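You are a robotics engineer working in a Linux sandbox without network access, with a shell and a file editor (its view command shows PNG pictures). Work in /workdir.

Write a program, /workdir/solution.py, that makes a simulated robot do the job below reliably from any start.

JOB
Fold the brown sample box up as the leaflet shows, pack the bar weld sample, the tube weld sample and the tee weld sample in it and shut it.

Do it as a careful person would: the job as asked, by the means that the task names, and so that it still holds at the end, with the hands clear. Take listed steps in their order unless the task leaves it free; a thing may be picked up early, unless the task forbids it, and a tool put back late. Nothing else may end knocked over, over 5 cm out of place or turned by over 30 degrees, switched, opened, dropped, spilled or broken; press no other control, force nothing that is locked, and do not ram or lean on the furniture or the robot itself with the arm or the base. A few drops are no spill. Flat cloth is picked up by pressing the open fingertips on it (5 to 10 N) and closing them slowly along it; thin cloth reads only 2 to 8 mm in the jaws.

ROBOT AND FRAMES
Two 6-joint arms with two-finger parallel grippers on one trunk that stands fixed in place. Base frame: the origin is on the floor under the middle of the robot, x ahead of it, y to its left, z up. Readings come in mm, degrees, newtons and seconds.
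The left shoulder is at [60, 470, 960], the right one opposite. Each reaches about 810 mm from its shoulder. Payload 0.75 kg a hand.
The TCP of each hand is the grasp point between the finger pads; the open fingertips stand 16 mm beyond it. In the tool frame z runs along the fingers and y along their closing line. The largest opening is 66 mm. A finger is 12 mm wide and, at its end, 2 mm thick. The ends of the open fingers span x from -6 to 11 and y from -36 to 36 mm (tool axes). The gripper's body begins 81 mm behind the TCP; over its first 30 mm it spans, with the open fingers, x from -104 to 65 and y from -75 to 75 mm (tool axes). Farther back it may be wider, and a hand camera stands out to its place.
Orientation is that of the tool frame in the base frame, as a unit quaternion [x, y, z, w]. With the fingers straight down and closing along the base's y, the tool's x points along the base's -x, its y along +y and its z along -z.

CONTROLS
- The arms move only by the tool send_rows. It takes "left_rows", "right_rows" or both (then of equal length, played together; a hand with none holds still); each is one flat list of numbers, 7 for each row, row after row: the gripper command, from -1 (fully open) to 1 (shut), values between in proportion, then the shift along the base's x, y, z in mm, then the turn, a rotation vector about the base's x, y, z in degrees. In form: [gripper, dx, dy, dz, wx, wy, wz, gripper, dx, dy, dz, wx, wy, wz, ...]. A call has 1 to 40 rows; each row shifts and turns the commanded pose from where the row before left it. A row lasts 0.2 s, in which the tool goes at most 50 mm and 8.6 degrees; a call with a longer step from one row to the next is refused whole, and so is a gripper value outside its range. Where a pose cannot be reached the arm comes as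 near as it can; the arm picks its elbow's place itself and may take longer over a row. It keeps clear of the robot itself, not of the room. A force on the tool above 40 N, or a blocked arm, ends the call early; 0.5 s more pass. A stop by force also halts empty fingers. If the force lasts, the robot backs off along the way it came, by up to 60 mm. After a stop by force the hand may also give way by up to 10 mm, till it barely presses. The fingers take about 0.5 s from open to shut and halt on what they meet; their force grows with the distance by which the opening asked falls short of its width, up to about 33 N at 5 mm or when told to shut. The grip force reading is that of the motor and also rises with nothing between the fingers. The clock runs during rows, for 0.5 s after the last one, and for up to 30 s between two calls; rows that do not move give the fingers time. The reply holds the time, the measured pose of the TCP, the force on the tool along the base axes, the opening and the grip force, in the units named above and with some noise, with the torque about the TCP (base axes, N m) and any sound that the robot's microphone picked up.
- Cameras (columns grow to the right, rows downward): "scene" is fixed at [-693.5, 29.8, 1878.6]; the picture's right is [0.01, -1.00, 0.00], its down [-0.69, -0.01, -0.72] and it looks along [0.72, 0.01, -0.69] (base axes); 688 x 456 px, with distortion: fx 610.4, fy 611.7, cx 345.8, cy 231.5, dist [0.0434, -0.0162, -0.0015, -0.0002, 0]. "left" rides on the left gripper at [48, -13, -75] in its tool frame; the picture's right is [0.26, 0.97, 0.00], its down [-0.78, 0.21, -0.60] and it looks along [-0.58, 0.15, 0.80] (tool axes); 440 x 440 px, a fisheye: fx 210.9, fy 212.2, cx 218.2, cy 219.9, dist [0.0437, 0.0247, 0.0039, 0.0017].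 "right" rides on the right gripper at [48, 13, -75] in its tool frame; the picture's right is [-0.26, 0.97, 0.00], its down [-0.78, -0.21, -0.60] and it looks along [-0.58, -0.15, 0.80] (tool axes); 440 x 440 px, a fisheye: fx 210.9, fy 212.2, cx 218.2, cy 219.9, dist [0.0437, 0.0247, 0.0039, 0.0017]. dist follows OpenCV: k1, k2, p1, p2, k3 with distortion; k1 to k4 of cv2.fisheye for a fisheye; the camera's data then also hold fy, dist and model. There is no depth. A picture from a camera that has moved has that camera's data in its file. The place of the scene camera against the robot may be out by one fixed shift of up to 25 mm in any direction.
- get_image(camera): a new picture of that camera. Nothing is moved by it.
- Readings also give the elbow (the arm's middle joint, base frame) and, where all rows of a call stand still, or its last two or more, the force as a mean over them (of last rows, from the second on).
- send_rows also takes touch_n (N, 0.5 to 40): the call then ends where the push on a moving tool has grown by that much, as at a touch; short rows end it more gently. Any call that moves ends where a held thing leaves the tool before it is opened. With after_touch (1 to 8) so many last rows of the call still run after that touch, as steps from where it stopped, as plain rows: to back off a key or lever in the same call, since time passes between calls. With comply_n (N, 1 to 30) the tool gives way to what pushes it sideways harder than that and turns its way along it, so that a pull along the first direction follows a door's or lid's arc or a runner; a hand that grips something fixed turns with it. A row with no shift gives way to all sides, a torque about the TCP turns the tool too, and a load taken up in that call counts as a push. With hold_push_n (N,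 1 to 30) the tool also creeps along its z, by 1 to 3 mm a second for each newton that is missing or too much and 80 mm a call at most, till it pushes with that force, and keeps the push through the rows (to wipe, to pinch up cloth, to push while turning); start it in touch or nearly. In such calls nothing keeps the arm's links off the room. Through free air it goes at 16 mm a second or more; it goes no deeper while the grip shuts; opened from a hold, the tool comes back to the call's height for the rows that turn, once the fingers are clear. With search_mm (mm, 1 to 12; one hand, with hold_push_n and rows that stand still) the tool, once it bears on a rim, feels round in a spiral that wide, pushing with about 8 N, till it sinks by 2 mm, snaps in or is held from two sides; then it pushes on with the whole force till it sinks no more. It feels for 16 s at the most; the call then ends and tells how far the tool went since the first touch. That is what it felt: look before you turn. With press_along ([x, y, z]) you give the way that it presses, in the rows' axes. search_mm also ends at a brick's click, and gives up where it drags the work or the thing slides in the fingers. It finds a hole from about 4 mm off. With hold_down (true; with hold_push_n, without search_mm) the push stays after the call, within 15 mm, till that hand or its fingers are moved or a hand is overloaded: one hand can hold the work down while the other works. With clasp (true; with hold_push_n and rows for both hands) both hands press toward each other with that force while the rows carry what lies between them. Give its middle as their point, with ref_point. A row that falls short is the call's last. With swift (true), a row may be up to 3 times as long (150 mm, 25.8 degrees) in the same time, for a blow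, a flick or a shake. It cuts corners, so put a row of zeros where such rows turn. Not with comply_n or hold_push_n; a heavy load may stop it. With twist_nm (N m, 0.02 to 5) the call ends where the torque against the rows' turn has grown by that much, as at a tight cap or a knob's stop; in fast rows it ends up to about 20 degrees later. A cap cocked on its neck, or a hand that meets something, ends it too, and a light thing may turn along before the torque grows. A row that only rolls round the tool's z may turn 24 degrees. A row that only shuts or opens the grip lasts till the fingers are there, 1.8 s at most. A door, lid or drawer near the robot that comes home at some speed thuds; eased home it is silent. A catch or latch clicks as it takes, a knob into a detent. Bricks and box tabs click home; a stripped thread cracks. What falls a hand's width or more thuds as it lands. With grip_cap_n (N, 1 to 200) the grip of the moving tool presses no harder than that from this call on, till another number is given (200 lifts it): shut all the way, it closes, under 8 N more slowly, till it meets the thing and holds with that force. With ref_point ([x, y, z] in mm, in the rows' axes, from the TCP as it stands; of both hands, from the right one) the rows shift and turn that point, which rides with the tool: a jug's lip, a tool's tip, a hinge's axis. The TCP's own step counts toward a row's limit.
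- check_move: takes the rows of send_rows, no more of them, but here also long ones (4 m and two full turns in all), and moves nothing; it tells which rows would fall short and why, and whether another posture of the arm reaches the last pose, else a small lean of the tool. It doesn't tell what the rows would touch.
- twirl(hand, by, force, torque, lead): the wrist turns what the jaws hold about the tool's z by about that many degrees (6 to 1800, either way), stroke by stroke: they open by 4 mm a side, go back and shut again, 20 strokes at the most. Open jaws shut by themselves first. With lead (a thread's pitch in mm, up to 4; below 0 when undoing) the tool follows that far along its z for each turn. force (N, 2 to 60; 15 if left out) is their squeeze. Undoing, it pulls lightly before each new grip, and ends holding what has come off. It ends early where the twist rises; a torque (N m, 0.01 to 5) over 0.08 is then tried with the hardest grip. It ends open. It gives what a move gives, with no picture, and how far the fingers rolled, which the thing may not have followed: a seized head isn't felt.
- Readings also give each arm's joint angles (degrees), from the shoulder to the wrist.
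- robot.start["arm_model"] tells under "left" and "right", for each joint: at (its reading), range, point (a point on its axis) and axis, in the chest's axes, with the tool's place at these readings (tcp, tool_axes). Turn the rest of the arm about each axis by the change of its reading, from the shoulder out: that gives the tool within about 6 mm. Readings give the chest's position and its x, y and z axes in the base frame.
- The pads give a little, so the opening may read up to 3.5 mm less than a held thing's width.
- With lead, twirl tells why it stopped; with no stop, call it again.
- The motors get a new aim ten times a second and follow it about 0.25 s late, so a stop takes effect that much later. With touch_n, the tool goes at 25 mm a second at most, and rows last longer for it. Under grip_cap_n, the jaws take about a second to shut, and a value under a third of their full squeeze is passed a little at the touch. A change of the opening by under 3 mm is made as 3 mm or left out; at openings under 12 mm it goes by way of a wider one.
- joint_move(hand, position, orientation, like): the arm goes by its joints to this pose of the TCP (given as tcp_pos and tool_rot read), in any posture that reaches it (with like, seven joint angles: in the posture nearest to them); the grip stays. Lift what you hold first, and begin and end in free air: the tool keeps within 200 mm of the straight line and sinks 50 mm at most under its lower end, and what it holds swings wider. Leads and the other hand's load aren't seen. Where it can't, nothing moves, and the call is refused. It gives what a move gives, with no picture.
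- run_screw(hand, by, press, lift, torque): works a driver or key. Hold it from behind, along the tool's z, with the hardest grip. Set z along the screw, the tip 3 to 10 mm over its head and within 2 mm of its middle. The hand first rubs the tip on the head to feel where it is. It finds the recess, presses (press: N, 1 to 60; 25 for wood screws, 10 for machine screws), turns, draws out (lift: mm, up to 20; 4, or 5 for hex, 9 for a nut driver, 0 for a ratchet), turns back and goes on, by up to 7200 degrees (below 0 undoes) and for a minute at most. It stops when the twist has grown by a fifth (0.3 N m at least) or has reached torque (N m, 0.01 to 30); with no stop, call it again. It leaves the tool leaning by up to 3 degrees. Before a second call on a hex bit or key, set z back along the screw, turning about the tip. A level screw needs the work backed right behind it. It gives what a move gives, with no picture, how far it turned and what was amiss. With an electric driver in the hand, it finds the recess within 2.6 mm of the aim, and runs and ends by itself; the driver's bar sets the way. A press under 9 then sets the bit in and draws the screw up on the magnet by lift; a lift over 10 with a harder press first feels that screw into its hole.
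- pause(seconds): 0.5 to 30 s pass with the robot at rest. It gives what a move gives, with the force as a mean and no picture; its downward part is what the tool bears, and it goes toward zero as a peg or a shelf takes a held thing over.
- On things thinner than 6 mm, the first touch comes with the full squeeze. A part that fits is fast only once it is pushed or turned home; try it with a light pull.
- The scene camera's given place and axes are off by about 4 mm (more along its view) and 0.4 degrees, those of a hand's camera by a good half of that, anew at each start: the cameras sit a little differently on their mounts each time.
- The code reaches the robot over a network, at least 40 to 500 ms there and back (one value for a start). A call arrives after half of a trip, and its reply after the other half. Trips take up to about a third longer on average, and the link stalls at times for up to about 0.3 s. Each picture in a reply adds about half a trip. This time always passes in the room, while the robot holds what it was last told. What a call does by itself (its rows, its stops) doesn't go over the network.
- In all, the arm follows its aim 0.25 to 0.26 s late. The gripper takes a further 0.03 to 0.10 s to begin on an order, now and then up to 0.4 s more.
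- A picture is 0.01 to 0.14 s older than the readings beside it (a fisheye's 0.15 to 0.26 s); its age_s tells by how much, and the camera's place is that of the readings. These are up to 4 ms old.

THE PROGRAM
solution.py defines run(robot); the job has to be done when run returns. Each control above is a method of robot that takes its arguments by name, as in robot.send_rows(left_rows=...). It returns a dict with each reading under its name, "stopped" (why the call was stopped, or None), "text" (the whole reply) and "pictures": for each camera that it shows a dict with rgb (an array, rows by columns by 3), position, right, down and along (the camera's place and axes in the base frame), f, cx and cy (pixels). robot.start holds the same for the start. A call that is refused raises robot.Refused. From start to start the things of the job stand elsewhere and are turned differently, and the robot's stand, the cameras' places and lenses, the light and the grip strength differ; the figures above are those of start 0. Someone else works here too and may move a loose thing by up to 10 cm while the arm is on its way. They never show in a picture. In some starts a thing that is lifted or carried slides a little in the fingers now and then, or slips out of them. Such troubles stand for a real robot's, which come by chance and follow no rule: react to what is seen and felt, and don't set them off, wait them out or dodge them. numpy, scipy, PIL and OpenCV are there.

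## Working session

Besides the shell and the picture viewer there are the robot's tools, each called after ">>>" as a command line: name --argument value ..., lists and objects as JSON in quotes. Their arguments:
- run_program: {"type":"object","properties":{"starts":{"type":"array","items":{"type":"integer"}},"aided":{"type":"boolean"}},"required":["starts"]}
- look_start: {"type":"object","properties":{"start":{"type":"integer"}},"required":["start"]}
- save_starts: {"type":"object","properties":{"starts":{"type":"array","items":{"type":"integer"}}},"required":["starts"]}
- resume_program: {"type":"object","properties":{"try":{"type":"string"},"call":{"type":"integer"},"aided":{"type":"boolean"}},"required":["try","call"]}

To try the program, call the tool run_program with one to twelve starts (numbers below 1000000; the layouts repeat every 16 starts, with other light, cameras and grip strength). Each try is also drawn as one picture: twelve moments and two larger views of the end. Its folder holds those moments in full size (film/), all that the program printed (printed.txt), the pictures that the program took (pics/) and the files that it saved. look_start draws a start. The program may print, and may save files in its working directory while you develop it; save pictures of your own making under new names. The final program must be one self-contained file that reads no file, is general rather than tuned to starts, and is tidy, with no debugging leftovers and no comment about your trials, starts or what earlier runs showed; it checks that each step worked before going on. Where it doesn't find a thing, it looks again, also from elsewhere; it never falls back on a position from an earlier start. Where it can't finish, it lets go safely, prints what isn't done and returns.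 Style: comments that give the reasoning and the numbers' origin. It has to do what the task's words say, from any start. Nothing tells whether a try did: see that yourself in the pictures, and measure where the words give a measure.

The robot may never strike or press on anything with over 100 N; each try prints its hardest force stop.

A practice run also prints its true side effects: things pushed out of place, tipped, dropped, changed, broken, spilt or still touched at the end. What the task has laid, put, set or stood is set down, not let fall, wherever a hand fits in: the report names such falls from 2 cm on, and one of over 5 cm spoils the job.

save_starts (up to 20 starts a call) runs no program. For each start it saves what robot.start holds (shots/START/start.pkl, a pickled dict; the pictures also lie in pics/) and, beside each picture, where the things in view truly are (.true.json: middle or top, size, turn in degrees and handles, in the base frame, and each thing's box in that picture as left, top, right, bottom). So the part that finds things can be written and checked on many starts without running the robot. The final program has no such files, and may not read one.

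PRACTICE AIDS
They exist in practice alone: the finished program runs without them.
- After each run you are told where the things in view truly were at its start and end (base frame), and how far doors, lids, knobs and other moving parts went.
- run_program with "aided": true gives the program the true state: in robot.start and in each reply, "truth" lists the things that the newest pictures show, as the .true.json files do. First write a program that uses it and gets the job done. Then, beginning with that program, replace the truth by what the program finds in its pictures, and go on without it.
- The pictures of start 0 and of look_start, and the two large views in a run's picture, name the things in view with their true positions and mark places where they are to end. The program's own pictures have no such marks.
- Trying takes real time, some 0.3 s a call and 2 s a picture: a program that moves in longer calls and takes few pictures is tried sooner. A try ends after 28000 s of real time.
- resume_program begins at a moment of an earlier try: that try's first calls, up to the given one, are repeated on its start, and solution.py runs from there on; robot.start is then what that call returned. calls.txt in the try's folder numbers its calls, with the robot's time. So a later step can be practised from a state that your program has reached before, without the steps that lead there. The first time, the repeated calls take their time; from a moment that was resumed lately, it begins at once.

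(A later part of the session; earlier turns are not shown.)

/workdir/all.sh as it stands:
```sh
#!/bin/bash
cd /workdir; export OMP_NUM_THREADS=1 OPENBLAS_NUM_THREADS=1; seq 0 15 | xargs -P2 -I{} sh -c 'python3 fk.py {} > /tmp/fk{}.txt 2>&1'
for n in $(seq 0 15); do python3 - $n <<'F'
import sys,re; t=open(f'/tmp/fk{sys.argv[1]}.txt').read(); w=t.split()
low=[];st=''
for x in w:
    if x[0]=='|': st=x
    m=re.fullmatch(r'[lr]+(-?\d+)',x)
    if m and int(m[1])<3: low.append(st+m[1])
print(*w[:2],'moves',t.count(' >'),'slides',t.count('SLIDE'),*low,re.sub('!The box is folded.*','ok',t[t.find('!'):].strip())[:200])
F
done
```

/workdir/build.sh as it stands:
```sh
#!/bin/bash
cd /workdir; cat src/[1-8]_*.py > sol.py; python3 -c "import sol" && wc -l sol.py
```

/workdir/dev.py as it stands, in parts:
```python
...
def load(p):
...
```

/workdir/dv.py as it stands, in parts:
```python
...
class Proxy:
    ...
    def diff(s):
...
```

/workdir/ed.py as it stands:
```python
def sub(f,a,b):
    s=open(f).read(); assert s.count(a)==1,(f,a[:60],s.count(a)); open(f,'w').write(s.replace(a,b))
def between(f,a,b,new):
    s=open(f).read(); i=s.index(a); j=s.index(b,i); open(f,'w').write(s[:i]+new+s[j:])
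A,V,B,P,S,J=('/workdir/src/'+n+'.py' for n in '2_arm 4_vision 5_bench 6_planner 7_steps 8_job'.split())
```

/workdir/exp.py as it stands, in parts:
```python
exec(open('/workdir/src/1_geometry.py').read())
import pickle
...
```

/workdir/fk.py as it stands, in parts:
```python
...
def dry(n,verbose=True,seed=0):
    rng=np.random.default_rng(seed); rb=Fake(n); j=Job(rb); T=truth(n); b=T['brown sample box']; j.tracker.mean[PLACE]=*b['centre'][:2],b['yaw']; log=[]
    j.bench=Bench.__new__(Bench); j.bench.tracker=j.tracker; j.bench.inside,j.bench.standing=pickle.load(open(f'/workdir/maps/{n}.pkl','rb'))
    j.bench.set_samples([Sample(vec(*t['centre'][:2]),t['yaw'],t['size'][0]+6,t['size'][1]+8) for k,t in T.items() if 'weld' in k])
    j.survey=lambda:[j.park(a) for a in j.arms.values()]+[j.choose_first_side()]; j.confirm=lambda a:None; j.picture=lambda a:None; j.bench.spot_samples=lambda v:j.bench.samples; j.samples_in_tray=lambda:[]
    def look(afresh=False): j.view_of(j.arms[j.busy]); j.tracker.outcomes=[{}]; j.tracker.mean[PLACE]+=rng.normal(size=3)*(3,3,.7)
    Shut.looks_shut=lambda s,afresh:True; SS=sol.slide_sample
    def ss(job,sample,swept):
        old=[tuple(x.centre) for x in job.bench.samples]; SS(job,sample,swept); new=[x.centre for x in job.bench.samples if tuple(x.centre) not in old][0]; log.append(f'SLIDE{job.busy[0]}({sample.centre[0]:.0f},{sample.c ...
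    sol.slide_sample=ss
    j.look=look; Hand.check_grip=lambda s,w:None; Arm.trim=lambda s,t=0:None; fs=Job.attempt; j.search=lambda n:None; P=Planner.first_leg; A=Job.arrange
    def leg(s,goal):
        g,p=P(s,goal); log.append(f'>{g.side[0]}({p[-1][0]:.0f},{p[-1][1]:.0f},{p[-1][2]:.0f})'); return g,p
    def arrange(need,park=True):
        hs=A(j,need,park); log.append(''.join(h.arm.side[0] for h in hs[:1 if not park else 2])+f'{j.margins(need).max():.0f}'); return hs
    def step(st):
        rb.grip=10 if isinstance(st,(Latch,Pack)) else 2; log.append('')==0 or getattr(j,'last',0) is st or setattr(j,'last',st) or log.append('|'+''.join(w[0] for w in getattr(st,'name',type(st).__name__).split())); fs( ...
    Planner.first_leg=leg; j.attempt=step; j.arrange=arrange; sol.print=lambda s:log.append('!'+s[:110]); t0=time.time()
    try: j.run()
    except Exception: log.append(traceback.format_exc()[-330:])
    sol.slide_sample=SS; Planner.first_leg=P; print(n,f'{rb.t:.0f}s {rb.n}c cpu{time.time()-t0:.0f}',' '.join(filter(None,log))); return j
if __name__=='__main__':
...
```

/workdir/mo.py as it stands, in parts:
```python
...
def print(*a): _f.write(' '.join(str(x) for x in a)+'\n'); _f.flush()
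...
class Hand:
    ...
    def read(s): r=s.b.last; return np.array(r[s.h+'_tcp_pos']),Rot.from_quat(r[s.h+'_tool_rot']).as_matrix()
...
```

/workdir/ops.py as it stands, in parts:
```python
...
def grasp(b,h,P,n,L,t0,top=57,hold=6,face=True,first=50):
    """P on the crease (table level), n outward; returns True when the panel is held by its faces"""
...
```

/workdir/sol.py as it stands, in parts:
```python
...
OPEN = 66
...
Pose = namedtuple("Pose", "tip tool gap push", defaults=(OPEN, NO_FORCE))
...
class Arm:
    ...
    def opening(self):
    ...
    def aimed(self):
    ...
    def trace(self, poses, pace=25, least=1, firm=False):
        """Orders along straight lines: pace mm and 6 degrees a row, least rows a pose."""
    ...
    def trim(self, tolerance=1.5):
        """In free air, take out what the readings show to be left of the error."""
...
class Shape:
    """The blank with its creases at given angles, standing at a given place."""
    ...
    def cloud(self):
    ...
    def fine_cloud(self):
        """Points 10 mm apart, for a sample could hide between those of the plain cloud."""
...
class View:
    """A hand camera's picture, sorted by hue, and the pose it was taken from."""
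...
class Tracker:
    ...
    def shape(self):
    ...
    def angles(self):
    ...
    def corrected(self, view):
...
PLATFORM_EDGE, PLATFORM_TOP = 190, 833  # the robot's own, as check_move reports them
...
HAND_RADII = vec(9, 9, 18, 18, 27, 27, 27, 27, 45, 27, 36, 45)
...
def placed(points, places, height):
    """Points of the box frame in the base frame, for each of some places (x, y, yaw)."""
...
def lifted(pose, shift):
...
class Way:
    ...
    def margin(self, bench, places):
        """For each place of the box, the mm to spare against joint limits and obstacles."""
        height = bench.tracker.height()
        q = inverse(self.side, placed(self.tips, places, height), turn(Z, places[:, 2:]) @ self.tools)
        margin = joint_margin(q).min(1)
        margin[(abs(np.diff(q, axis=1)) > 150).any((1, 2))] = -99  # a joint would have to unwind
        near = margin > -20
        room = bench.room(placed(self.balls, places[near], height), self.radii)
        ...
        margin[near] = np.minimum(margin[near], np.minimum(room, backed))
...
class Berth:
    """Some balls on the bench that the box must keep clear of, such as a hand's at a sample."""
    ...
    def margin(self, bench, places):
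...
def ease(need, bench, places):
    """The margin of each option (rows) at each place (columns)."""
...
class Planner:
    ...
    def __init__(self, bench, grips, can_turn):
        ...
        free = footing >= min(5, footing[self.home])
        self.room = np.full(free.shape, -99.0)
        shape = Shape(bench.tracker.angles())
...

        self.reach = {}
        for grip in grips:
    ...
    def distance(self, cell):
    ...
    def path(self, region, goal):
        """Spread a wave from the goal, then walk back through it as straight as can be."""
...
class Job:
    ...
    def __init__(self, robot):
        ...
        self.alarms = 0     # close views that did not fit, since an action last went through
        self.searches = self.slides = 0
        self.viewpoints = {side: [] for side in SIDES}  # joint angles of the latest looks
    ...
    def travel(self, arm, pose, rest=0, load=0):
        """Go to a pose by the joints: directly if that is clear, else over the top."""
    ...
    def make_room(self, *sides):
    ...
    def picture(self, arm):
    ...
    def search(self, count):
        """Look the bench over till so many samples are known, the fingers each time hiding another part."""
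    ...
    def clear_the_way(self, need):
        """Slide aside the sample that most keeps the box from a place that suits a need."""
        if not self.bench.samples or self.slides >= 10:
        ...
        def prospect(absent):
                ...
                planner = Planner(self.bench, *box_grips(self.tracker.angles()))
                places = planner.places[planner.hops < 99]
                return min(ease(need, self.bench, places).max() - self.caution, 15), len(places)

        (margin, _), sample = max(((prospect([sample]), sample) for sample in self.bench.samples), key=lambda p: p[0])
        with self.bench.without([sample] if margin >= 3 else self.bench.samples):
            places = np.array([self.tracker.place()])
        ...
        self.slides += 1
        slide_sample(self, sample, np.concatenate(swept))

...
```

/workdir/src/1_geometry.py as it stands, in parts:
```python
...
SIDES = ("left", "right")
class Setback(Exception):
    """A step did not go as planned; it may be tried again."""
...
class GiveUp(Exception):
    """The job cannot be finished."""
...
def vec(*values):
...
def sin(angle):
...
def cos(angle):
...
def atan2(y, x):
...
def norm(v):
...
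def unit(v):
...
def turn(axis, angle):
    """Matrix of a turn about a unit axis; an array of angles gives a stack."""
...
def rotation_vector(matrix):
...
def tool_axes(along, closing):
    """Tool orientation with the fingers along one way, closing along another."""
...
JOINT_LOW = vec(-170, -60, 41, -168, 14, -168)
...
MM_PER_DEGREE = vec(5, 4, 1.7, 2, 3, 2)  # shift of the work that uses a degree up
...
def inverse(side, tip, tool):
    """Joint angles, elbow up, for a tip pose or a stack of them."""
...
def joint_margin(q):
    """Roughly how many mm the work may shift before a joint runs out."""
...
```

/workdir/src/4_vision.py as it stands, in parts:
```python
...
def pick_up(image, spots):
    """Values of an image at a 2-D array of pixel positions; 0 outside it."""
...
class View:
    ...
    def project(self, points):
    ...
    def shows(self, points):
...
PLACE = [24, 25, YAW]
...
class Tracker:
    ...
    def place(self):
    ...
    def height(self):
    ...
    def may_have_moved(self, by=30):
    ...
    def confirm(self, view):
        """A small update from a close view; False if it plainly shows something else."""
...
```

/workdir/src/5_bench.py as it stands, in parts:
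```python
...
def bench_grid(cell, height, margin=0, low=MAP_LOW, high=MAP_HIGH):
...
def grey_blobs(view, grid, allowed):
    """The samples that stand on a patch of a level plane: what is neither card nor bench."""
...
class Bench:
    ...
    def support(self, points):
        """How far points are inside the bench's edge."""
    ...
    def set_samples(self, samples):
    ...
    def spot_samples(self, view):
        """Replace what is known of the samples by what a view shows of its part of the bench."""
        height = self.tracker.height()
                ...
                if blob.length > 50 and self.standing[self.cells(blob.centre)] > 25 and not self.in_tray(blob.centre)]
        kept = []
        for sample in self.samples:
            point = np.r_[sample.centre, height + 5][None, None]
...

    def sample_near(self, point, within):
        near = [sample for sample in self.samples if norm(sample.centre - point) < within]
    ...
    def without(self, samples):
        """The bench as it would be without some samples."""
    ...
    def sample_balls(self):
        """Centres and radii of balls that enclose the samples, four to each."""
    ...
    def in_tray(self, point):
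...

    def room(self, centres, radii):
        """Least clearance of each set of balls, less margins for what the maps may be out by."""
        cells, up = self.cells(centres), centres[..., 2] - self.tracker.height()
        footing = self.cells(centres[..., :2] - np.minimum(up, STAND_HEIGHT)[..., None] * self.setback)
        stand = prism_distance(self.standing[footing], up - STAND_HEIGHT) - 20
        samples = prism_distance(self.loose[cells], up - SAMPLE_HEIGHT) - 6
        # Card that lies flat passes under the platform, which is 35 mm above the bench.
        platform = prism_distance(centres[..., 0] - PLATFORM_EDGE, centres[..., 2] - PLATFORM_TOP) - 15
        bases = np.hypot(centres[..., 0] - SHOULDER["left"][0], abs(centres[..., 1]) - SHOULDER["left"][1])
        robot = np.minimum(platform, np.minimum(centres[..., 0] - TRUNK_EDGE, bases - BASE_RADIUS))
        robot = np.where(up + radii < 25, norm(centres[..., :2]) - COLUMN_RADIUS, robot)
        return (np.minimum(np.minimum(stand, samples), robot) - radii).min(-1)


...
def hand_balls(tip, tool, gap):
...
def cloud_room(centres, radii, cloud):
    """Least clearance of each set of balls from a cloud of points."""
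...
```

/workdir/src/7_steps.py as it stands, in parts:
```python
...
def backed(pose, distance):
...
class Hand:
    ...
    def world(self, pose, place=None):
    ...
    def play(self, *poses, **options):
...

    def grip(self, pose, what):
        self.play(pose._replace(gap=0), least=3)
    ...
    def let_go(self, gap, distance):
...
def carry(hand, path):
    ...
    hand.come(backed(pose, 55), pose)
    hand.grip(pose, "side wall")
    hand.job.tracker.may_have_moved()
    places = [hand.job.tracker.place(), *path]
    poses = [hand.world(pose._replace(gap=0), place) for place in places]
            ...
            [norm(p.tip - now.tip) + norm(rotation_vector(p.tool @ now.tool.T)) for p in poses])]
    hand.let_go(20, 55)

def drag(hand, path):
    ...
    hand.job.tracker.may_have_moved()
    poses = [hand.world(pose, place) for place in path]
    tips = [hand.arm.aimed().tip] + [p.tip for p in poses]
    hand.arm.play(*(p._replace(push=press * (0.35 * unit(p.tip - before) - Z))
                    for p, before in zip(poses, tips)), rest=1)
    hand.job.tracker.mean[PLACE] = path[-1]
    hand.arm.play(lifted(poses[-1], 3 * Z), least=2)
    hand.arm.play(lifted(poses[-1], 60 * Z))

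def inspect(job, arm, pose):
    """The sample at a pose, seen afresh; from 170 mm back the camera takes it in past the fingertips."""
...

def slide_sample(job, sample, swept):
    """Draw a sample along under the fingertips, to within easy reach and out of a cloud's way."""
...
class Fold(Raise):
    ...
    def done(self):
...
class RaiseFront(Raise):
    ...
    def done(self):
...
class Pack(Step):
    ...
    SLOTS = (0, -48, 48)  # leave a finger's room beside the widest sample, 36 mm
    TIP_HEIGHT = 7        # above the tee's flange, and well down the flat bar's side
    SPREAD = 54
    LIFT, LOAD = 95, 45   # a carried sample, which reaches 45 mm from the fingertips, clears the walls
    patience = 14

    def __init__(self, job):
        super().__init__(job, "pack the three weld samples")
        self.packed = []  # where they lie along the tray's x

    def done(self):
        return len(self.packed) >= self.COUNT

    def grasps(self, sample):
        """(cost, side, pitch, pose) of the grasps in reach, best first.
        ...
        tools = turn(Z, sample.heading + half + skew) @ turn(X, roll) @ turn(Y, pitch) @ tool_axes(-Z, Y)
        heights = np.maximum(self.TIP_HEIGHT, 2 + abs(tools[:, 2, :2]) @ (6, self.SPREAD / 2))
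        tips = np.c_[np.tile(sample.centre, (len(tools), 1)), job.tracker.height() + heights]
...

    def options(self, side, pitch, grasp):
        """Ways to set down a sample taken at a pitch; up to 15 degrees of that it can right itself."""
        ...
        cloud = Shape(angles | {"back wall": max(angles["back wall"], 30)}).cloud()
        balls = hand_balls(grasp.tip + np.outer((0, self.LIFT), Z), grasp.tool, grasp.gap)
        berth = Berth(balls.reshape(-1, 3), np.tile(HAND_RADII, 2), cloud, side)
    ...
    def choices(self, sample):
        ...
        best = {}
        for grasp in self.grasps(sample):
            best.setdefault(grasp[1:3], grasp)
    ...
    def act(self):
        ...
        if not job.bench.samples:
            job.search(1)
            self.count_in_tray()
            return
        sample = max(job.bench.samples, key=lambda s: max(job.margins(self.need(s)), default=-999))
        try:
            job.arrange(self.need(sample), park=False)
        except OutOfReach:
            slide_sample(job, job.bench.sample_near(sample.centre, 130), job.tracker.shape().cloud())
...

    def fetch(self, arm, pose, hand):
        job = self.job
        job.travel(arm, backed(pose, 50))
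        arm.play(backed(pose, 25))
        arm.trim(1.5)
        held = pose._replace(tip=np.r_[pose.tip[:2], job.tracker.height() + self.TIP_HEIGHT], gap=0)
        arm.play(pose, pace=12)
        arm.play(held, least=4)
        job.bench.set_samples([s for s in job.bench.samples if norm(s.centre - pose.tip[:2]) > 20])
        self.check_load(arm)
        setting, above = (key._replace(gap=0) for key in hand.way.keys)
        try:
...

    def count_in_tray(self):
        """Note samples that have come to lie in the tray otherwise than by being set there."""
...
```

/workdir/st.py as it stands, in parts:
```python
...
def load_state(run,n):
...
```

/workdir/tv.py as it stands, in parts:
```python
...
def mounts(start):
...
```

```bash
cd /workdir && cat > e1.py <<'F'
from ed import *
sub(B,'''    def room(self, centres, radii):
        """Least clearance of each set of balls, less margins for what the maps may be out by."""
''','''    def room(self, centres, radii):
        return self.rooms(centres, radii).min(0)

    def rooms(self, centres, radii):
        """Least clearance of each set of balls from the stand, the robot and the samples.

        Each is less a margin for what its map may be out by.
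        """
''')
sub(B,'''        return (np.minimum(np.minimum(stand, samples), robot) - radii).min(-1)
''','''        return (np.array([stand, robot, samples]) - radii).min(-1)
''')
between(P,"        self.room = np.full(free.shape, -99.0)","        self.reach = {}",'''        rooms, shape = np.full((3, *free.shape), -99.0), Shape(bench.tracker.angles())
        samples = Berth(*bench.sample_balls(), shape.fine_cloud())
        rooms[:, free] = np.hstack([
            [*bench.rooms(placed(shape.cloud(), part, height), 0)[:2], samples.margin(bench, part)]
            for part in np.array_split(self.places[free], 20)]) - self.SWEEP
        for room in rooms:
            free &= room >= np.minimum(0, room[self.home] - 4 + self.distance(self.home) / 8)
        self.room = rooms.min(0)

''')
F
python3 e1.py && ./build.sh && (python3 fk.py 0 & python3 fk.py 10; wait) | cut -c1-1200
```

```text
2358 sol.py
10 1007s 392c cpu25 |rs l18 >l(323,229,26) l34 |ls >l(417,260,41) l73 l10 |lbe >l(405,287,33) lr6 |rbe >l(336,273,3) lr24 |lfe >l(381,152,10) SLIDEr(452,-31>586,-165) >l(381,152,10) lr23 |rfe >l(364,242,18) lr36 |iw l35 >l(319,304,4) l37 |fw l28 |L >l(329,246,6) rl25 |lw >l(523,199,66) l34 l9 |rw l58 l20 |f >l(391,119,2) l39 l42 |B l9 |P l54 r32 l6 |S lr20 !The box is folded, packed and shut.
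0 651s 267c cpu71 |rs >l(328,284,-118) l31 l4 |ls >l(334,285,-118) l16 >l(357,173,-96) SLIDEl(558,15>452,-91) >l(357,173,-96) l43 |lbe >l(402,249,-149) SLIDEr(372,21>304,39) >l(402,249,-149) lr8 |rbe lr8 |lfe >l(541,51,-89) lr27 |rfe >l(509,111,-134) SLIDEr(570,-138>570,-208) >l(449,141,-179) SLIDEr(452,-91>513,-126) >l(539,6,-96) rl13 |iw >l(452,212,-140) l39 l13 |fw l37 |L >l(353,114,12) SLIDEl(304,39>372,21) >l(353,114,12) SLIDEl(372,21>354,89) >l(353,114,12) SLIDEl(354,89>372,21) >l(353,114,12) SLIDEl(372,21>354,89) >l(353,114,12) SLIDEl(354,89>372,21) >l(353,114,12) SLIDEl(372,21>354,89) !Stopped: the box cannot be brought within reach. Not done: roll the inner wall over and latch it; fold up the 
```

```bash
cd /workdir && grep -h -i "out of reach\|short" runs/06[01]*/out.txt runs/059*/out.txt | cut -c1-260; python3 - <<'F'
import pickle,numpy as np,re
np.set_printoptions(precision=0,suppress=True,linewidth=200)
for r in ('061_start5','061_start2'):
    sv=pickle.load(open(f'/workdir/runs/{r}/servo.pkl','rb'))
    L=[l for l in open(f'/workdir/runs/{r}/trace.txt') if re.match(r'\d+ \S+ [lr] e',l)]
    for k,(l,s) in enumerate(zip(L,sv)):
        if 'out of reach' in l:
            for j in (k-1,k): print(r,L[j][:60].strip(),'aim',sv[j][1],'told',sv[j][2],'is',sv[j][3],'bias',sv[j][6])
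F
```

```text
  376 left hand out of reach, approached as far as the arm can: row 4 (row 4: the arm can't take that pose from this posture; short by 3.0 mm and 2.0 degrees)
! 376 To fold up the right wing: the left arm fell short; looking again.
  83 left hand out of reach, approached as far as the arm can: row 4 (row 4: the arm can't take that pose from this posture; short by 6.0 mm and 2.0 degrees)
! 83 To fold up the right side: the left arm fell short; looking again.
  97 left hand out of reach, approached as far as the arm can: row 4 (row 4: the arm can't take that pose from this posture; short by 5.0 mm and 2.0 degrees)
! 97 To fold up the right side: the left arm fell short; looking again.
! 88 To fold up the right side: the left arm would fall short; looking again.
  205 right hand out of reach, approached as far as the arm can: row 11 (row 11: the arm would meet the other arm; short by 3.0 mm and 6.0 degrees)
! 205 To turn in the left front ear: the right arm fell short; looking again.
  206 right hand out of reach, approached as far as the arm can: row 1 (row 1: the arm would meet the other arm; short by 25.0 mm and 3.0 degrees)
! 206 While backing off: the right arm fell short.
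  207 left hand out of reach, approached as far as the arm can: row 1 (row 1: the arm would meet the other arm; short by 33.0 mm and 4.0 degrees)
! 207 While backing off: the left arm fell short.
  209 right hand out of reach, approached as far as the arm can: row 1 (row 1: the arm would meet the other arm; short by 22.0 mm and 6.0 degrees)
  210 right hand out of reach, approached as far as the arm can: row 1 (row 1: the arm would meet the other arm; short by 26.0 mm and 3.0 degrees)
! 210 On the way to a viewpoint: the right arm fell short.
  301 right hand out of reach, approached as far as the arm can: row 3 (row 3: joint 2 at its end (1 is at the shoulder); short by 6.0 mm and 1.0 degrees)
! 301 To roll the inner wall over and latch it: the right arm fell short; looking again.
  733 right hand out of reach, approached as far as the arm can: row 21 (row 21: joint 5 at its end (1 is at the shoulder); short by 21.0 mm and 6.0 degrees)
! 734 Stopped: the right arm fell short. Not done: shut the lid.
  294 right hand out of reach, approached as far as the arm can: row 17 (row 17: the arm is stretched; short by 7.0 mm and 3.0 degrees)
! 295 On the way to a viewpoint: the right arm fell short.
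061_start5 82 roll:1420 l e-8,-1,-2 F12,1,16 g49.5 rs=23 @=464,392,-24 aim [-12.  38.  95.  -9.  28. -70.] told [-11.  39.  97.  -9.  30. -70.] is [-12.  38.  95.  -9.  29. -71.] bias [0. 0. 0. 0. 0. 0.]
061_start5 83 roll:1420 l e-4,-0,-9 F-2,-1,7 g35.3 left hand out of rea aim [  -9.   35.  118. -148.   22.   71.] told [  -8.   36.  119. -148.   20.   71.] is [-10.  34. 110. -77.   9.  -1.] bias [0. 0. 0. 0. 0. 0.]
061_start5 96 roll:1420 l e-7,-1,-2 F13,2,15 g44.2 rs=32 @=445,402,-26 aim [ -8.  37.  98. -13.  26. -62.] told [ -8.  37. 100. -12.  29. -62.] is [ -8.  36.  99. -12.  28. -63.] bias [0. 0. 0. 0. 0. 0.]
061_start5 97 roll:1420 l e-1,-1,-4 F-1,-2,13 g44.2 left hand out of re aim [  -4.   34.  120. -141.   26.   69.] told [  -3.   36.  121. -141.   23.   69.] is [ -6.  33. 113. -85.  11.  12.] bias [0. 0. 0. 0. 0. 0.]
061_start2 375 roll:1420 l e-8,-1,-2 F12,2,17 g44.9 rw=26 @=386,214,-27 aim [ -9.  39.  93. -12.  29. -63.] told [ -8.  40.  95. -12.  31. -62.] is [ -9.  39.  93. -12.  30. -63.] bias [-0.  0.  0.  0.  0.  0.]
061_start2 376 roll:1420 l e-5,-0,-9 F-3,-3,14 g28.5 left hand out of r aim [  -5.   36.  115. -135.   23.   63.] told [  -4.   38.  116. -135.   21.   64.] is [ -6.  35. 109. -77.  12.   4.] bias [-0.  0.  0.  0.  0.  0.]
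```

```bash
cd /workdir && cat > e1.py <<'F'
from ed import *
G='/workdir/src/1_geometry.py'
s=open(G).read().rstrip('\n')+'''


def path_margin(q):
    """The same for each of some paths through key poses; the wrist may come straight between two."""
    bends = q[..., 4, None] * np.stack([cos(q[..., 3]), sin(q[..., 3])], -1)
    starts, changes = bends[:, :-1], np.diff(bends, axis=1)
    share = np.clip(-(starts * changes).sum(-1) / (norm(changes) ** 2 + 1e-9), 0, 1)
    straightest = norm(starts + share[..., None] * changes).min(1, initial=90)
    margin = np.minimum(joint_margin(q).min(1), (straightest - JOINT_LOW[4]) * MM_PER_DEGREE[4])
    unwinds = (abs(np.diff(q, axis=1)) > 150).any((1, 2))
    return np.where(unwinds, -99, margin)

'''
open(G,'w').write(s)
sub(P,'''        margin = joint_margin(q).min(1)
        margin[(abs(np.diff(q, axis=1)) > 150).any((1, 2))] = -99  # a joint would have to unwind
''','''        margin = path_margin(q)
''')

# bench
sub(B,'''        """Replace what is known of the samples by what a view shows of its part of the bench."""''',
'''        """Update the samples by what a view shows of its part of the bench; return those seen whole."""''')
between(B,"        kept = []\n","    def sample_near",'''        kept = [sample for sample in self.samples if not self.is_gone(sample, view)
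                and all(norm(blob.centre - sample.centre) > 35 for blob in seen)]
        self.set_samples(kept + seen)
        return seen

    def is_gone(self, sample, view):
        """Whether a view shows bare bench where the middle or an end of a sample should be."""
        spine = sample.centre + np.outer((-18, 0, 18), (cos(sample.heading), sin(sample.heading)))
        points = np.c_[spine, np.full(3, self.tracker.height() + 8)][None]
        return (view.shows(points) & (pick_up(view.kind, view.project(points)) < -0.5)).any()

    def forget(self, point):
        self.set_samples([sample for sample in self.samples if norm(sample.centre - point) > 20])

''')

between(S,"def inspect(job","def slide_sample",'''# ---------------------------------------------------------- hands on samples

TIP_HEIGHT = 7       # above the tee's flange, and well down the flat bar's side
SPREAD = 54          # 9 mm to spare on each side of the widest sample
LIFT, LOAD = 95, 45  # a carried sample, which reaches 45 mm from the fingertips, clears the walls
SHARED_ZONE = vec(400, 50)  # the middle of where both hands can work on the box


def inspect(job, arm, pose):
    """The sample at a pose, seen afresh; from 170 mm back the camera takes it in past the fingertips."""
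    job.make_room(arm.side)
    for distance in (170, 230):
        job.travel(arm, backed(pose._replace(gap=OPEN), distance), rest=2)
        for sample in job.bench.spot_samples(job.picture(arm)):
            if norm(sample.centre - pose.tip[:2]) < 20:
                return sample
    job.bench.forget(pose.tip[:2])
    raise Setback("the sample is not where it was seen")


def grasps(job, sample):
    """(cost, side, pitch, pose) of the grasps in reach, best first.

    The hand leans to reach farther: along the sample (pitch), a little across
    it, or askew; the closing jaws turn the sample into line.
    """
    trials = np.array(list(itertools.product(
        (0, 180), (0, -12, 12, -24, 24, -36, 36), (0, -10, 10), (0, -15, 15, -30, 30, -42, 42))))
    half, skew, roll, pitch = trials.T
    tools = turn(Z, sample.heading + half + skew) @ turn(X, roll) @ turn(Y, pitch) @ tool_axes(-Z, Y)
    heights = np.maximum(TIP_HEIGHT, 2 + abs(tools[:, 2, :2]) @ (6, SPREAD / 2))
    tips = np.c_[np.tile(sample.centre, (len(tools), 1)), job.tracker.height() + heights]
    balls = hand_balls(tips, tools, SPREAD)
    with job.bench.without([sample]):
        room = job.bench.room(balls, HAND_RADII)
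    crowded = -np.minimum(room, 5) - cloud_room(balls, HAND_RADII, job.tracker.shape().cloud()).clip(0, 10)
    found = []
    for side in SIDES:
        margin = path_margin(inverse(side, tips[:, None] + np.outer((0, LIFT), Z), tools[:, None]))
        cost = abs(trials) @ (0, 0.35, 0.5, 0.1) - np.minimum(margin, 20) + crowded
        found += [(cost[k], side, pitch[k], Pose(tips[k], tools[k], SPREAD))
                  for k in np.flatnonzero((margin > job.caution) & (room > -15))]
    return sorted(found, key=lambda grasp: grasp[0])


def check_load(arm):
    if arm.opening() < 1.5:  # the thinnest part, the tee's web, reads over 3
        raise Setback("the sample is not in the jaws")


def take_up(job, arm, pose):
    """Grip the sample at a pose and lift it; return the pose at which it was held on the bench."""
    sample = job.bench.sample_near(pose.tip[:2], 20)
    job.travel(arm, backed(pose, 50), rest=2)
    if job.bench.is_gone(sample, job.picture(arm)):
        raise Setback("the sample is not where it was seen")
    arm.play(backed(pose, 25))
    arm.trim()
    held = pose._replace(tip=np.r_[pose.tip[:2], job.tracker.height() + TIP_HEIGHT], gap=0)
    arm.play(pose, pace=12)
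    arm.play(held, least=4)
    job.bench.forget(sample.centre)
    check_load(arm)
    arm.play(lifted(held, LIFT * Z))
    check_load(arm)
    return held


def set_down(arm, pose):
    arm.play(lifted(pose, 14 * Z), pace=15)
    arm.trim()
    check_load(arm)
    arm.play(pose._replace(push=-2 * Z), pace=5, rest=1)
    free = pose._replace(gap=max(arm.opening() + 11, 16))
    arm.play(free, least=3)
    arm.play(lifted(free, 75 * Z))


@contextmanager
def carrying(job, arm, pose):
    """Hold a sample; after a setback it is put back, for letting go would drop it."""
    held = take_up(job, arm, pose)
    try:
        yield
    except Setback:
        if arm.opening() > 1.5 and arm.gap == 0:
            job.travel(arm, lifted(held, LIFT * Z), load=LOAD)
            set_down(arm, held)
        raise


def way_aside(job, sample, swept):
    """The arm, grasp and pose to set down that best put a sample out of a cloud's way, or None."""
    bench, cloud, size = job.bench, job.tracker.shape().cloud(), sample.length / 2
    spots = bench_grid(25, job.tracker.height() + TIP_HEIGHT, 0, (PLATFORM_EDGE, -600), (800, 700)).reshape(-1, 3)
    found = [grasp for grasp in grasps(job, sample)
             if cloud_room(hand_balls(*grasp[3][:3]), HAND_RADII, cloud) > 0]
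    best, plan = -np.inf, None
    with bench.without([sample]):
        room = np.min([bench.room(spots[:, None], size), cloud_room(spots[:, None], size + 25, cloud),
                       bench.support(spots) - size], 0)
        spots = spots[(room > 15) & (cloud_room(spots[:, None], size, swept) > 15)]
        merit = cloud_room(spots[:, None], size, swept).clip(max=100) + norm(spots[:, :2] - SHARED_ZONE) / 2
        for cost, side, _, pose in {grasp[1]: grasp for grasp in found[::-1]}.values():
            for tool in turn(Z, np.arange(0, 360, 30)) @ pose.tool:
                balls = hand_balls(spots, tool, SPREAD)
                margin = np.min([path_margin(inverse(side, spots[:, None] + np.outer((0, LIFT), Z), tool)),
                                 bench.room(balls, HAND_RADII), cloud_room(balls, HAND_RADII, cloud)], 0)
                total = np.where(margin > 25, merit - cost, -np.inf)
                if total.max(initial=-np.inf) > best:
                    best, plan = total.max(), (job.arms[side], pose, Pose(spots[total.argmax()], tool, 0))
    return plan


def set_aside(job, sample, swept):
    plan = way_aside(job, sample, swept)
    if plan:
        sample = inspect(job, *plan[:2])
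        plan = way_aside(job, sample, swept)
    if not plan:
        slide_sample(job, sample, swept)
        return
    arm, pose, spot = plan
    job.make_room(arm.side)
    with carrying(job, arm, pose):
        job.travel(arm, lifted(spot, LIFT * Z), load=LOAD)
        set_down(arm, spot)
    heading = atan2(spot.tool[1, 1], spot.tool[0, 1]) + 90
    job.bench.set_samples(job.bench.samples + [sample._replace(centre=spot.tip[:2], heading=heading)])


''')
sub(S,'''    TIP_HEIGHT = 7        # above the tee's flange, and well down the flat bar's side
    SPREAD = 54
    LIFT, LOAD = 95, 45   # a carried sample, which reaches 45 mm from the fingertips, clears the walls
''','')
between(S,"    def grasps(self, sample):","    def options(self",'')
between(S,"    def fetch(self, arm","    def count_in_tray",'''    def fetch(self, arm, pose, hand):
        setting, above = (key._replace(gap=0) for key in hand.way.keys)
        with carrying(self.job, arm, pose):
            self.job.travel(arm, hand.world(above), rest=2, load=LOAD)
            check_load(arm)
            self.job.confirm(arm)
            set_down(arm, hand.world(setting))
        self.packed.append(hand.way.origin[0])
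        self.job.tracker.may_have_moved()

''')
s=open(S).read().replace('self.LIFT','LIFT').replace('self.TIP_HEIGHT','TIP_HEIGHT').replace('self.grasps(sample)','grasps(self.job, sample)'); open(S,'w').write(s)
sub(S,'''            job.search(1)
            self.count_in_tray()
            return
''','''            job.search(1)
            self.count_in_tray()
            self.vain_searches = 0 if job.bench.samples or self.done() else self.vain_searches + 1
            if self.vain_searches == 3:
                raise GiveUp("a sample is not to be found")
            return
''')
sub(S,'''        self.packed = []  # where they lie along the tray's x
''','''        self.packed = []  # where they lie along the tray's x
        self.vain_searches = 0
''')
sub(J,'        slide_sample(self, sample, np.concatenate(swept))','        set_aside(self, sample, np.concatenate(swept))')
sub(J,'"""Slide aside the sample that most','"""Put aside the sample that most')
s=open(J).read().replace('self.slides','self.clearings'); open(J,'w').write(s)
# the interrupted drag
between(S,"    places = [hand.job.tracker.place(), *path]","    hand.let_go(20, 55)",'''    hand.take_along(path, [hand.world(pose._replace(gap=0), place) for place in path])
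''')
sub(S,'''    hand.grip(pose, "side wall")
    hand.job.tracker.may_have_moved()
''','''    hand.grip(pose, "side wall")
''')
between(S,"    hand.job.tracker.may_have_moved()\n    poses = [hand.world(pose, place)","    hand.arm.play(lifted(poses[-1], 3 * Z)",'''    poses = [hand.world(pose, place) for place in path]
    tips = [hand.arm.aimed().tip] + [p.tip for p in poses]
    hand.take_along(path, [p._replace(push=press * (0.35 * unit(p.tip - before) - Z)) for p, before in zip(poses, tips)])
''')
sub(S,'''    def grip(self, pose, what):''','''    def take_along(self, places, poses):
        """Play poses that take the box through some places."""
        tracker = self.job.tracker
        tracker.may_have_moved()
        stations = [(tracker.place(), self.arm.aimed()), *zip(places, poses)]
        try:
            self.arm.play(*poses, rest=1)
        finally:  # even if the move is cut short, the box has come as far as the hand
            now = self.arm.aimed()
            tracker.mean[PLACE], _ = min(stations, key=lambda station: (
                norm(station[1].tip - now.tip) + norm(rotation_vector(station[1].tool @ now.tool.T))))

    def grip(self, pose, what):''')
sub('fk.py',"SS=sol.slide_sample","SS=sol.set_aside; SL=sol.slide_sample; sol.slide_sample=lambda *a:(log.append('DRAG'),SL(*a)); j.bench.is_gone=lambda *a:False")
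sub('fk.py',"old=[tuple(x.centre) for x in job.bench.samples]; SS(job,sample,swept);","old=[tuple(x.centre) for x in job.bench.samples]; g=rb.grip; rb.grip=10; SS(job,sample,swept); rb.grip=g;")
sub('fk.py',"    sol.slide_sample=ss\n","    sol.set_aside=ss\n")
sub('fk.py',"sol.slide_sample=SS;","sol.set_aside=SS; sol.slide_sample=SL;")
F
python3 e1.py && ./build.sh && grep -n "def place" -A3 src/4_vision.py && (python3 fk.py 0 & python3 fk.py 10; wait) | cut -c1-1200
```

```text
2443 sol.py
160:    def place(self):
161-        return self.mean[PLACE]
162-
163-    def height(self):
10 999s 385c cpu24 |rs l18 >l(323,229,26) l34 |ls >l(417,260,41) l73 l10 |lbe >l(405,287,33) lr6 |rbe >l(336,273,3) lr24 |lfe >l(381,152,10) SLIDEl(452,-31>540,675) >l(381,152,10) lr23 |rfe >l(334,302,10) lr35 |iw l24 l25 |fw l23 |L >l(333,245,6) rl28 |lw >l(520,216,74) l38 l21 |rw l48 l33 |f >l(387,137,1) l35 l42 |B l10 |P l80 l55 l2 |S lr32 !The box is folded, packed and shut.
0 1103s 429c cpu53 |rs >l(328,284,-118) l31 l4 |ls >l(334,285,-118) l16 >l(357,173,-96) SLIDEl(558,15>265,675) >l(357,173,-96) l43 |lbe >l(492,-81,-224) DRAG SLIDEr(570,-138>502,-120) >l(492,-81,-224) DRAG SLIDEr(502,-120>552,-169) >l(357,234,-164) SLIDEl(372,21>365,675) >l(357,234,-164) lr33 |rbe lr23 |lfe lr18 |rfe >l(418,156,-179) lr39 |iw l50 >l(369,99,-192) l35 |fw l46 |L >l(355,110,-348) rl22 |lw >l(423,-9,-370) l36 l7 |rw >l(382,33,-354) l34 l31 |f l43 l24 |B >l(418,35,-396) l40 |P l66 l65 r36 |S >l(353,84,-380) lr31 !The box is folded, packed and shut.
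```

```bash
cd /workdir && cat > e1.py <<'F'
from ed import *
sub(S,'''        merit = cloud_room(spots[:, None], size, swept).clip(max=100) + norm(spots[:, :2] - SHARED_ZONE) / 2
''','''        merit = (cloud_room(spots[:, None], size, swept).clip(max=100) - norm(spots[:, :2] - sample.centre) / 8
                 + norm(spots[:, :2] - SHARED_ZONE).clip(max=400) / 2)
''')
between(J,"                places = planner.places[planner.hops < 99]\n                return min(ease","        with self.bench.without([sample] if",'''                open_ = planner.hops < 99
                margin = ease(need, self.bench, planner.places[open_]).max(0) - self.caution
                return margin.max() >= 3, (margin.clip(max=15) - planner.distance(planner.home)[open_] / 25).max()

        (enough, _), sample = max(((prospect([sample]), sample) for sample in self.bench.samples), key=lambda p: p[0])
''')
sub(J,"[sample] if margin >= 3 else","[sample] if enough else")
s=open(J).read().replace('open_','within'); open(J,'w').write(s)
F
python3 e1.py && ./build.sh && ./all.sh; cut -c1-1200 /tmp/fk0.txt /tmp/fk10.txt
```

```text
2445 sol.py
0 1074s moves 13 slides 2 ok
1 962s moves 8 slides 0 |lw2 ok
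2 950s moves 8 slides 0 ok
3 988s moves 11 slides 0 ok
4 936s moves 7 slides 0 ok
5 932s moves 8 slides 0 |P2 ok
6 1021s moves 11 slides 0 ok
7 928s moves 7 slides 0 |rbe2 ok
8 897s moves 7 slides 0 |P2 ok
9 907s moves 7 slides 0 ok
10 985s moves 11 slides 1 ok
11 986s moves 10 slides 0 |lfe0 ok
12 919s moves 8 slides 0 |lbe1 ok
13 897s moves 7 slides 0 ok
14 914s moves 8 slides 0 |lbe1 ok
15 904s moves 7 slides 0 ok
0 1074s 415c cpu39 |rs >l(328,284,-118) l31 l4 |ls >l(334,285,-118) l16 >l(357,173,-96) SLIDEl(558,15>365,575) >l(357,173,-96) l43 |lbe >l(357,234,-164) SLIDEr(372,21>615,-275) >l(357,234,-164) lr33 |rbe lr23 |lfe lr18 |rfe >l(418,156,-179) lr39 |iw l50 >l(369,99,-192) l35 |fw l46 |L >l(370,80,-348) rl17 |lw >l(438,6,-370) l31 l13 |rw >l(382,32,-354) l34 l31 |f l43 l24 |B >l(418,35,-396) l40 |P l66 r49 r35 |S >l(353,84,-380) lr31 !The box is folded, packed and shut.
10 985s 385c cpu24 |rs l18 >l(323,229,26) l34 |ls >l(417,260,41) l73 l10 |lbe >l(405,287,33) lr6 |rbe >l(336,273,3) lr24 |lfe >l(381,152,10) SLIDEl(452,-31>515,675) >l(381,152,10) lr23 |rfe >l(334,302,10) lr35 |iw l24 l25 |fw l23 |L >l(333,245,6) rl28 |lw >l(520,216,74) l38 l21 |rw l48 l33 |f >l(372,137,8) l38 l37 |B >l(321,180,-12) l22 |P l87 l67 l6 |S lr34 !The box is folded, packed and shut.
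```

```bash
cd /workdir && cat st.py; grep -h "inspect\|fetch" runs/061_start{2,5,6,7,8,10}/trace.txt | grep pic | cut -c1-80 | head -60
```

```text
"""load a saved harness state into a fake job (dev)"""
from fk import *
def load_state(run,n):
    S=pickle.load(open(f'/workdir/runs/{run}/states.pkl','rb')); st=S[n]; rb=Fake(0); rb.start=st['start']; rb.r={**st['readings'],'text':'','stopped':None}; job=Job(rb)
    job.tracker.__dict__.update(pickle.loads(st['tracker'])); b=job.bench=Bench.__new__(Bench); b.tracker=job.tracker; b.inside,b.standing=(x.astype('f4') for x in st['bench'][:2]); b.set_samples([Sample(*x) for x in st['bench'][2]])
    for h,d in pickle.loads(st['arms']).items(): job.arms[h].__dict__.update(d)
    job.link.readings=rb.r; job.busy=st['busy']; job.steps=job.steps[-st['left']:]; job.steps[0].__dict__.update(st['step']); return job
470 inspect:1305 pic78 
488 inspect:1305 pic81 
500 inspect:1305 pic83 
527 inspect:1305 pic89 
498 inspect:1305 pic84 
515 inspect:1305 pic87 
534 inspect:1305 pic90 
467 inspect:1305 pic80 
485 inspect:1305 pic83 
514 inspect:1305 pic88 
470 inspect:1305 pic78 
482 inspect:1305 pic80 
499 inspect:1305 pic83 
515 inspect:1305 pic85 
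534 inspect:1305 pic88 
451 inspect:1305 pic76 
468 inspect:1305 pic79 
503 inspect:1305 pic89 
175 inspect:1305 pic39 
513 inspect:1305 pic87 
533 inspect:1305 pic90 
565 inspect:1305 pic95 
```

```bash
cd /workdir && cat > /tmp/t.py <<'F'
import sys,re; sys.path.insert(0,'/workdir')
from st import *
for r in (2,5,6,7,8,10):
    run=f'061_start{r}'; mounts,pics=pickle.load(open(f'runs/{run}/pics.pkl','rb')); S=pickle.load(open(f'runs/{run}/states.pkl','rb'))
    job=load_state(run,min(S)); b=job.bench; tr=open(f'runs/{run}/trace.txt').read(); ins={int(k) for k in re.findall(r'inspect\S* pic(\d+)',tr)}
    out=[]; false=0; n=0
    for k,(c,side,pic,T,trk) in enumerate(pics):
        if k<16: continue
        job.tracker.__dict__.update(pickle.loads(trk)); v=job.tracker.corrected(View(side,pic,mounts[side],66))
        true=[Sample(vec(*t['centre'][:2]),t['yaw'],70,25) for nme,t in T.items() if 'weld' in nme and t['centre'][2]>740 and not b.in_tray(vec(*t['centre'][:2]))]
        for s in true:
            n+=1
            if b.is_gone(s,v): false+=1; out.append(f'G{k}:{norm(v.eye-np.r_[s.centre,745]):.0f}')
        if k in ins:
            b.set_samples([]); seen=b.spot_samples(v); tip=v.eye+v.tool[:,2]*(745-v.eye[2])/v.tool[2,2]
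            out.append(f'[{k}:'+' '.join(f'{min([norm(s.centre-t.centre) for s in seen]+[99]):.0f}' for t in sorted(true,key=lambda t:norm(t.centre-tip[:2])))+']')
    print(r,n,false,*out)
F
python3 /tmp/t.py
```

```text
2 206 1 G20:626 [78:7 99 99] [81:6 8] [83:6 95] [89:6]
5 216 0 [84:6 2 99] [87:4 99] [90:2]
6 206 0 [80:8 7 10] [83:6 99] [88:9]
7 208 0 [78:19 99 14] [80:13 99 99] [83:12 23] [85:19 15] [88:12]
8 199 2 G76:317 [76:7 99 99] G79:370 [79:17 99] [89:99]
10 227 1 G21:335 [39:6 6 81] [87:11 2 99] [90:99 99] [95:8]
```

```bash
cd /workdir && cat > /tmp/t.py <<'F'
import sys,re; sys.path.insert(0,'/workdir')
from st import *
tiles=[]
for r,ks in ((8,(76,79,89)),(10,(90,)),(7,(78,85))):
    run=f'061_start{r}'; mounts,pics=pickle.load(open(f'runs/{run}/pics.pkl','rb')); S=pickle.load(open(f'runs/{run}/states.pkl','rb'))
    job=load_state(run,min(S)); b=job.bench
    for k in ks:
        c,side,pic,T,trk=pics[k]; job.tracker.__dict__.update(pickle.loads(trk)); v=job.tracker.corrected(View(side,pic,mounts[side],66)); im=pic['rgb'].copy()
        b.set_samples([]); seen=b.spot_samples(v)
        for t in T.values():
            if 'weld' in t['name']: p=v.project(np.array([t['centre']],float))[0]; cv2.circle(im,(int(p[0]),int(p[1])),2,(255,0,0),-1)
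        for s in seen:
            P4=np.c_[cv2.boxPoints(((*s.centre,),(s.length,s.width),s.heading)),np.full(4,job.tracker.height()+8)]; cv2.polylines(im,[v.project(P4).astype(np.int32)],True,(0,255,0))
        cv2.putText(im,f'{r}/{k} {side}',(5,15),0,.5,(255,255,0)); tiles.append(im)
cv2.imwrite('v/a.png',np.vstack([np.hstack(tiles[i:i+3]) for i in (0,3)])[...,::-1])
F
python3 /tmp/t.py
```

```text
(no output)
```

View /workdir/v/a.png

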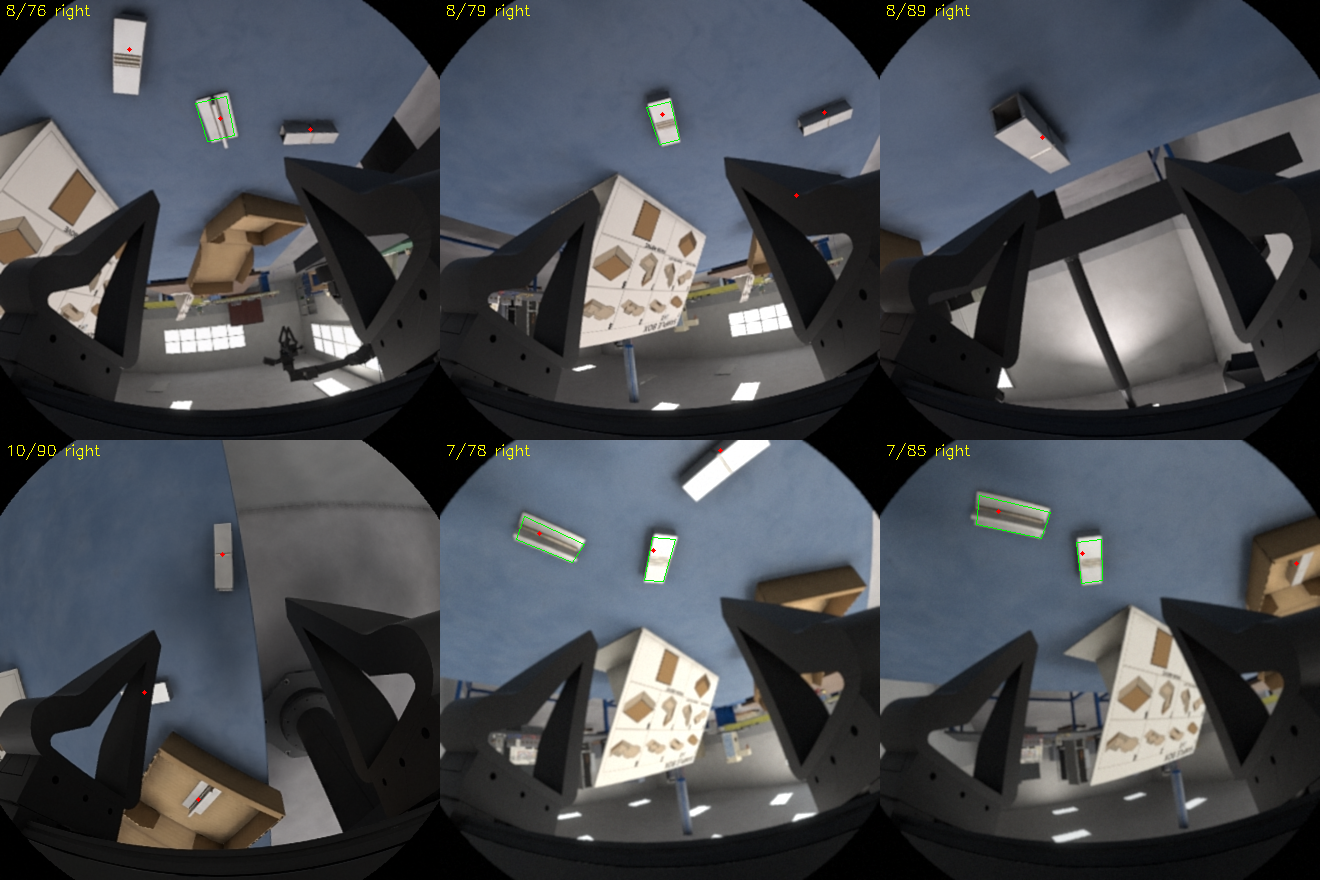

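```bash
cd /workdir && cat > /tmp/t.py <<'F'
import sys,re; sys.path.insert(0,'/workdir')
from st import *
run='061_start10'; mounts,pics=pickle.load(open(f'runs/{run}/pics.pkl','rb')); S=pickle.load(open(f'runs/{run}/states.pkl','rb'))
job=load_state(run,min(S)); b=job.bench
c,side,pic,T,trk=pics[90]; job.tracker.__dict__.update(pickle.loads(trk)); v=job.tracker.corrected(View(side,pic,mounts[side],66))
t=T['tube weld sample']; print(t['centre'],b.support(vec(*t['centre'])), [ (n,np.round(S[n]['bench'][2][k][0])) for n in list(S)[-5:] for k in range(len(S[n]['bench'][2]))])
for m in (5,0,-5,-10,-20):
    grid=bench_grid(2.5,job.tracker.height(),150,vec(*t['centre'][:2]),vec(*t['centre'][:2])); print(m,grey_blobs(v,grid,b.support(grid)>m))
p=v.project(np.array([t['centre']],float))[0].astype(int); print(v.bench_grey,v.grey[p[1]+10,p[0]],v.kind[p[1]+10,p[0]-15:p[0]+30:2])
F
python3 /tmp/t.py; sed -n 1,75p src/4_vision.py
```

```text
[568.0, -180.0, 750.0] 63.0 [(529, array([ 571., -177.])), (529, array([548.,  23.])), (550, array([548.,  23.]))]
5 []
0 []
-5 []
-10 []
-20 []
82.3708724975586 123.22186 [-1. -1. -1. -1. -0.  0. -0.  0.  0. -0.  0.  0. -0. -0. -1. -1. -1. -1. -1. -0. -0. -0. -0.]

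# ------------------------------------------------------------------ seeing

HUE_STEP = 0.37  # in log(red / blue) the card lies this far above grey, and the bench below


def pick_up(image, spots):
    """Values of an image at a 2-D array of pixel positions; 0 outside it."""
    if not spots.size:
        return np.zeros(spots.shape[:-1], np.float32)
    return cv2.remap(image, np.ascontiguousarray(spots, np.float32), None, cv2.INTER_LINEAR)


def twist(axis, through):
    """Spin and velocity of space per degree of a turn about an axis."""
    spin = np.radians(axis)
    return np.r_[spin, np.cross(through, spin)]


def camera_pose(picture):
    return vec(*picture["position"]), np.column_stack([picture[k] for k in ("right", "down", "along")])


def in_sight(points, tip, tool, mount, gap):
    """True where a hand's camera sees points past or between its own fingers."""
    eye, axes = mount
    sight = unit((points - tip[..., None, :]) @ tool - eye)
    past = sight @ unit(vec(-eye[2], 0, eye[0])) > 0.08
    # A line of sight has left the fingers at their tips, or 30 mm behind their middle.
    length = 1 / np.maximum(np.maximum(-sight[..., 0] / (eye[0] + 30), -sight[..., 2] / eye[2]), 1e-6)
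    between = abs(eye[1] + sight[..., 1] * length) < gap / 2 - 3
    return (past | between) & (sight @ axes[:, 2] > cos(55)) & (sight[..., 2] > cos(68))


class View:
    """A hand camera's picture, sorted by hue, and the pose it was taken from."""

    def __init__(self, side, picture, mount, gap=OPEN):
        self.side, self.mount, self.gap, self.dist = side, mount, gap, picture["dist"]
        self.focal, self.centre = vec(picture["f"], picture["fy"]), vec(picture["cx"], picture["cy"])
        eye, axes = camera_pose(picture)
        tool = axes @ mount[1].T
        self.joints = inverse(side, eye - tool @ mount[0], tool)
        self.correct(np.zeros(12))

        image = cv2.GaussianBlur(picture["rgb"].astype(np.float32), (0, 0), 0.7)
        self.grey, self.warmth = image.mean(2), image[..., 0] - image[..., 2]
        hue = np.log((image[..., 0] + 8) / (image[..., 2] + 8))
        # Take out the camera's colour cast: roughly by the dark grey fingers, then by card and bench.
        hue -= np.median(np.append(hue[250:][abs(self.grey[250:] - 47) < 27], 0))
        for _ in range(3):
            off = (hue - HUE_STEP * np.sign(hue))[self.grey > 50]
            hue -= np.median(np.append(off[abs(off) < 0.15], 0))
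        # kind is 1 on card, -1 on the blue bench, and 0 on what is grey or too dark to tell.
        self.kind = np.sign(hue) * (abs(hue) > HUE_STEP / 2) * (self.grey > 28)
        self.bench_grey = np.median(np.append(self.grey[self.kind < 0], 110))

    def correct(self, errors):
        """Apply the arm's six joint offsets and the six errors of the camera's mount."""
        self.tip, self.tool, axes, places = forward(self.side, self.joints + errors[:6])
        self.eye = self.tip + self.tool @ (self.mount[0] + errors[6:9])
        self.axes = self.tool @ turn_by(errors[9:]) @ self.mount[1]
        self.twists = np.array([twist(*joint) for joint in zip(axes, places)]
                               + [np.r_[0, 0, 0, axis] for axis in self.tool.T]
                               + [twist(axis, self.eye) for axis in self.tool.T])

    def project(self, points):
        ray = (points - self.eye.astype(points.dtype)) @ self.axes.astype(points.dtype)
        off_axis = norm(ray[..., :2]) + 1e-6
        angle = np.arctan2(off_axis, ray[..., 2])
        k1, k2, k3, k4 = map(float, self.dist)
        square = angle * angle
        scale = angle * (1 + square * (k1 + square * (k2 + square * (k3 + square * k4)))) / off_axis
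        return ray[..., :2] * scale[..., None] * self.focal.astype(ray.dtype) + self.centre.astype(ray.dtype)
```

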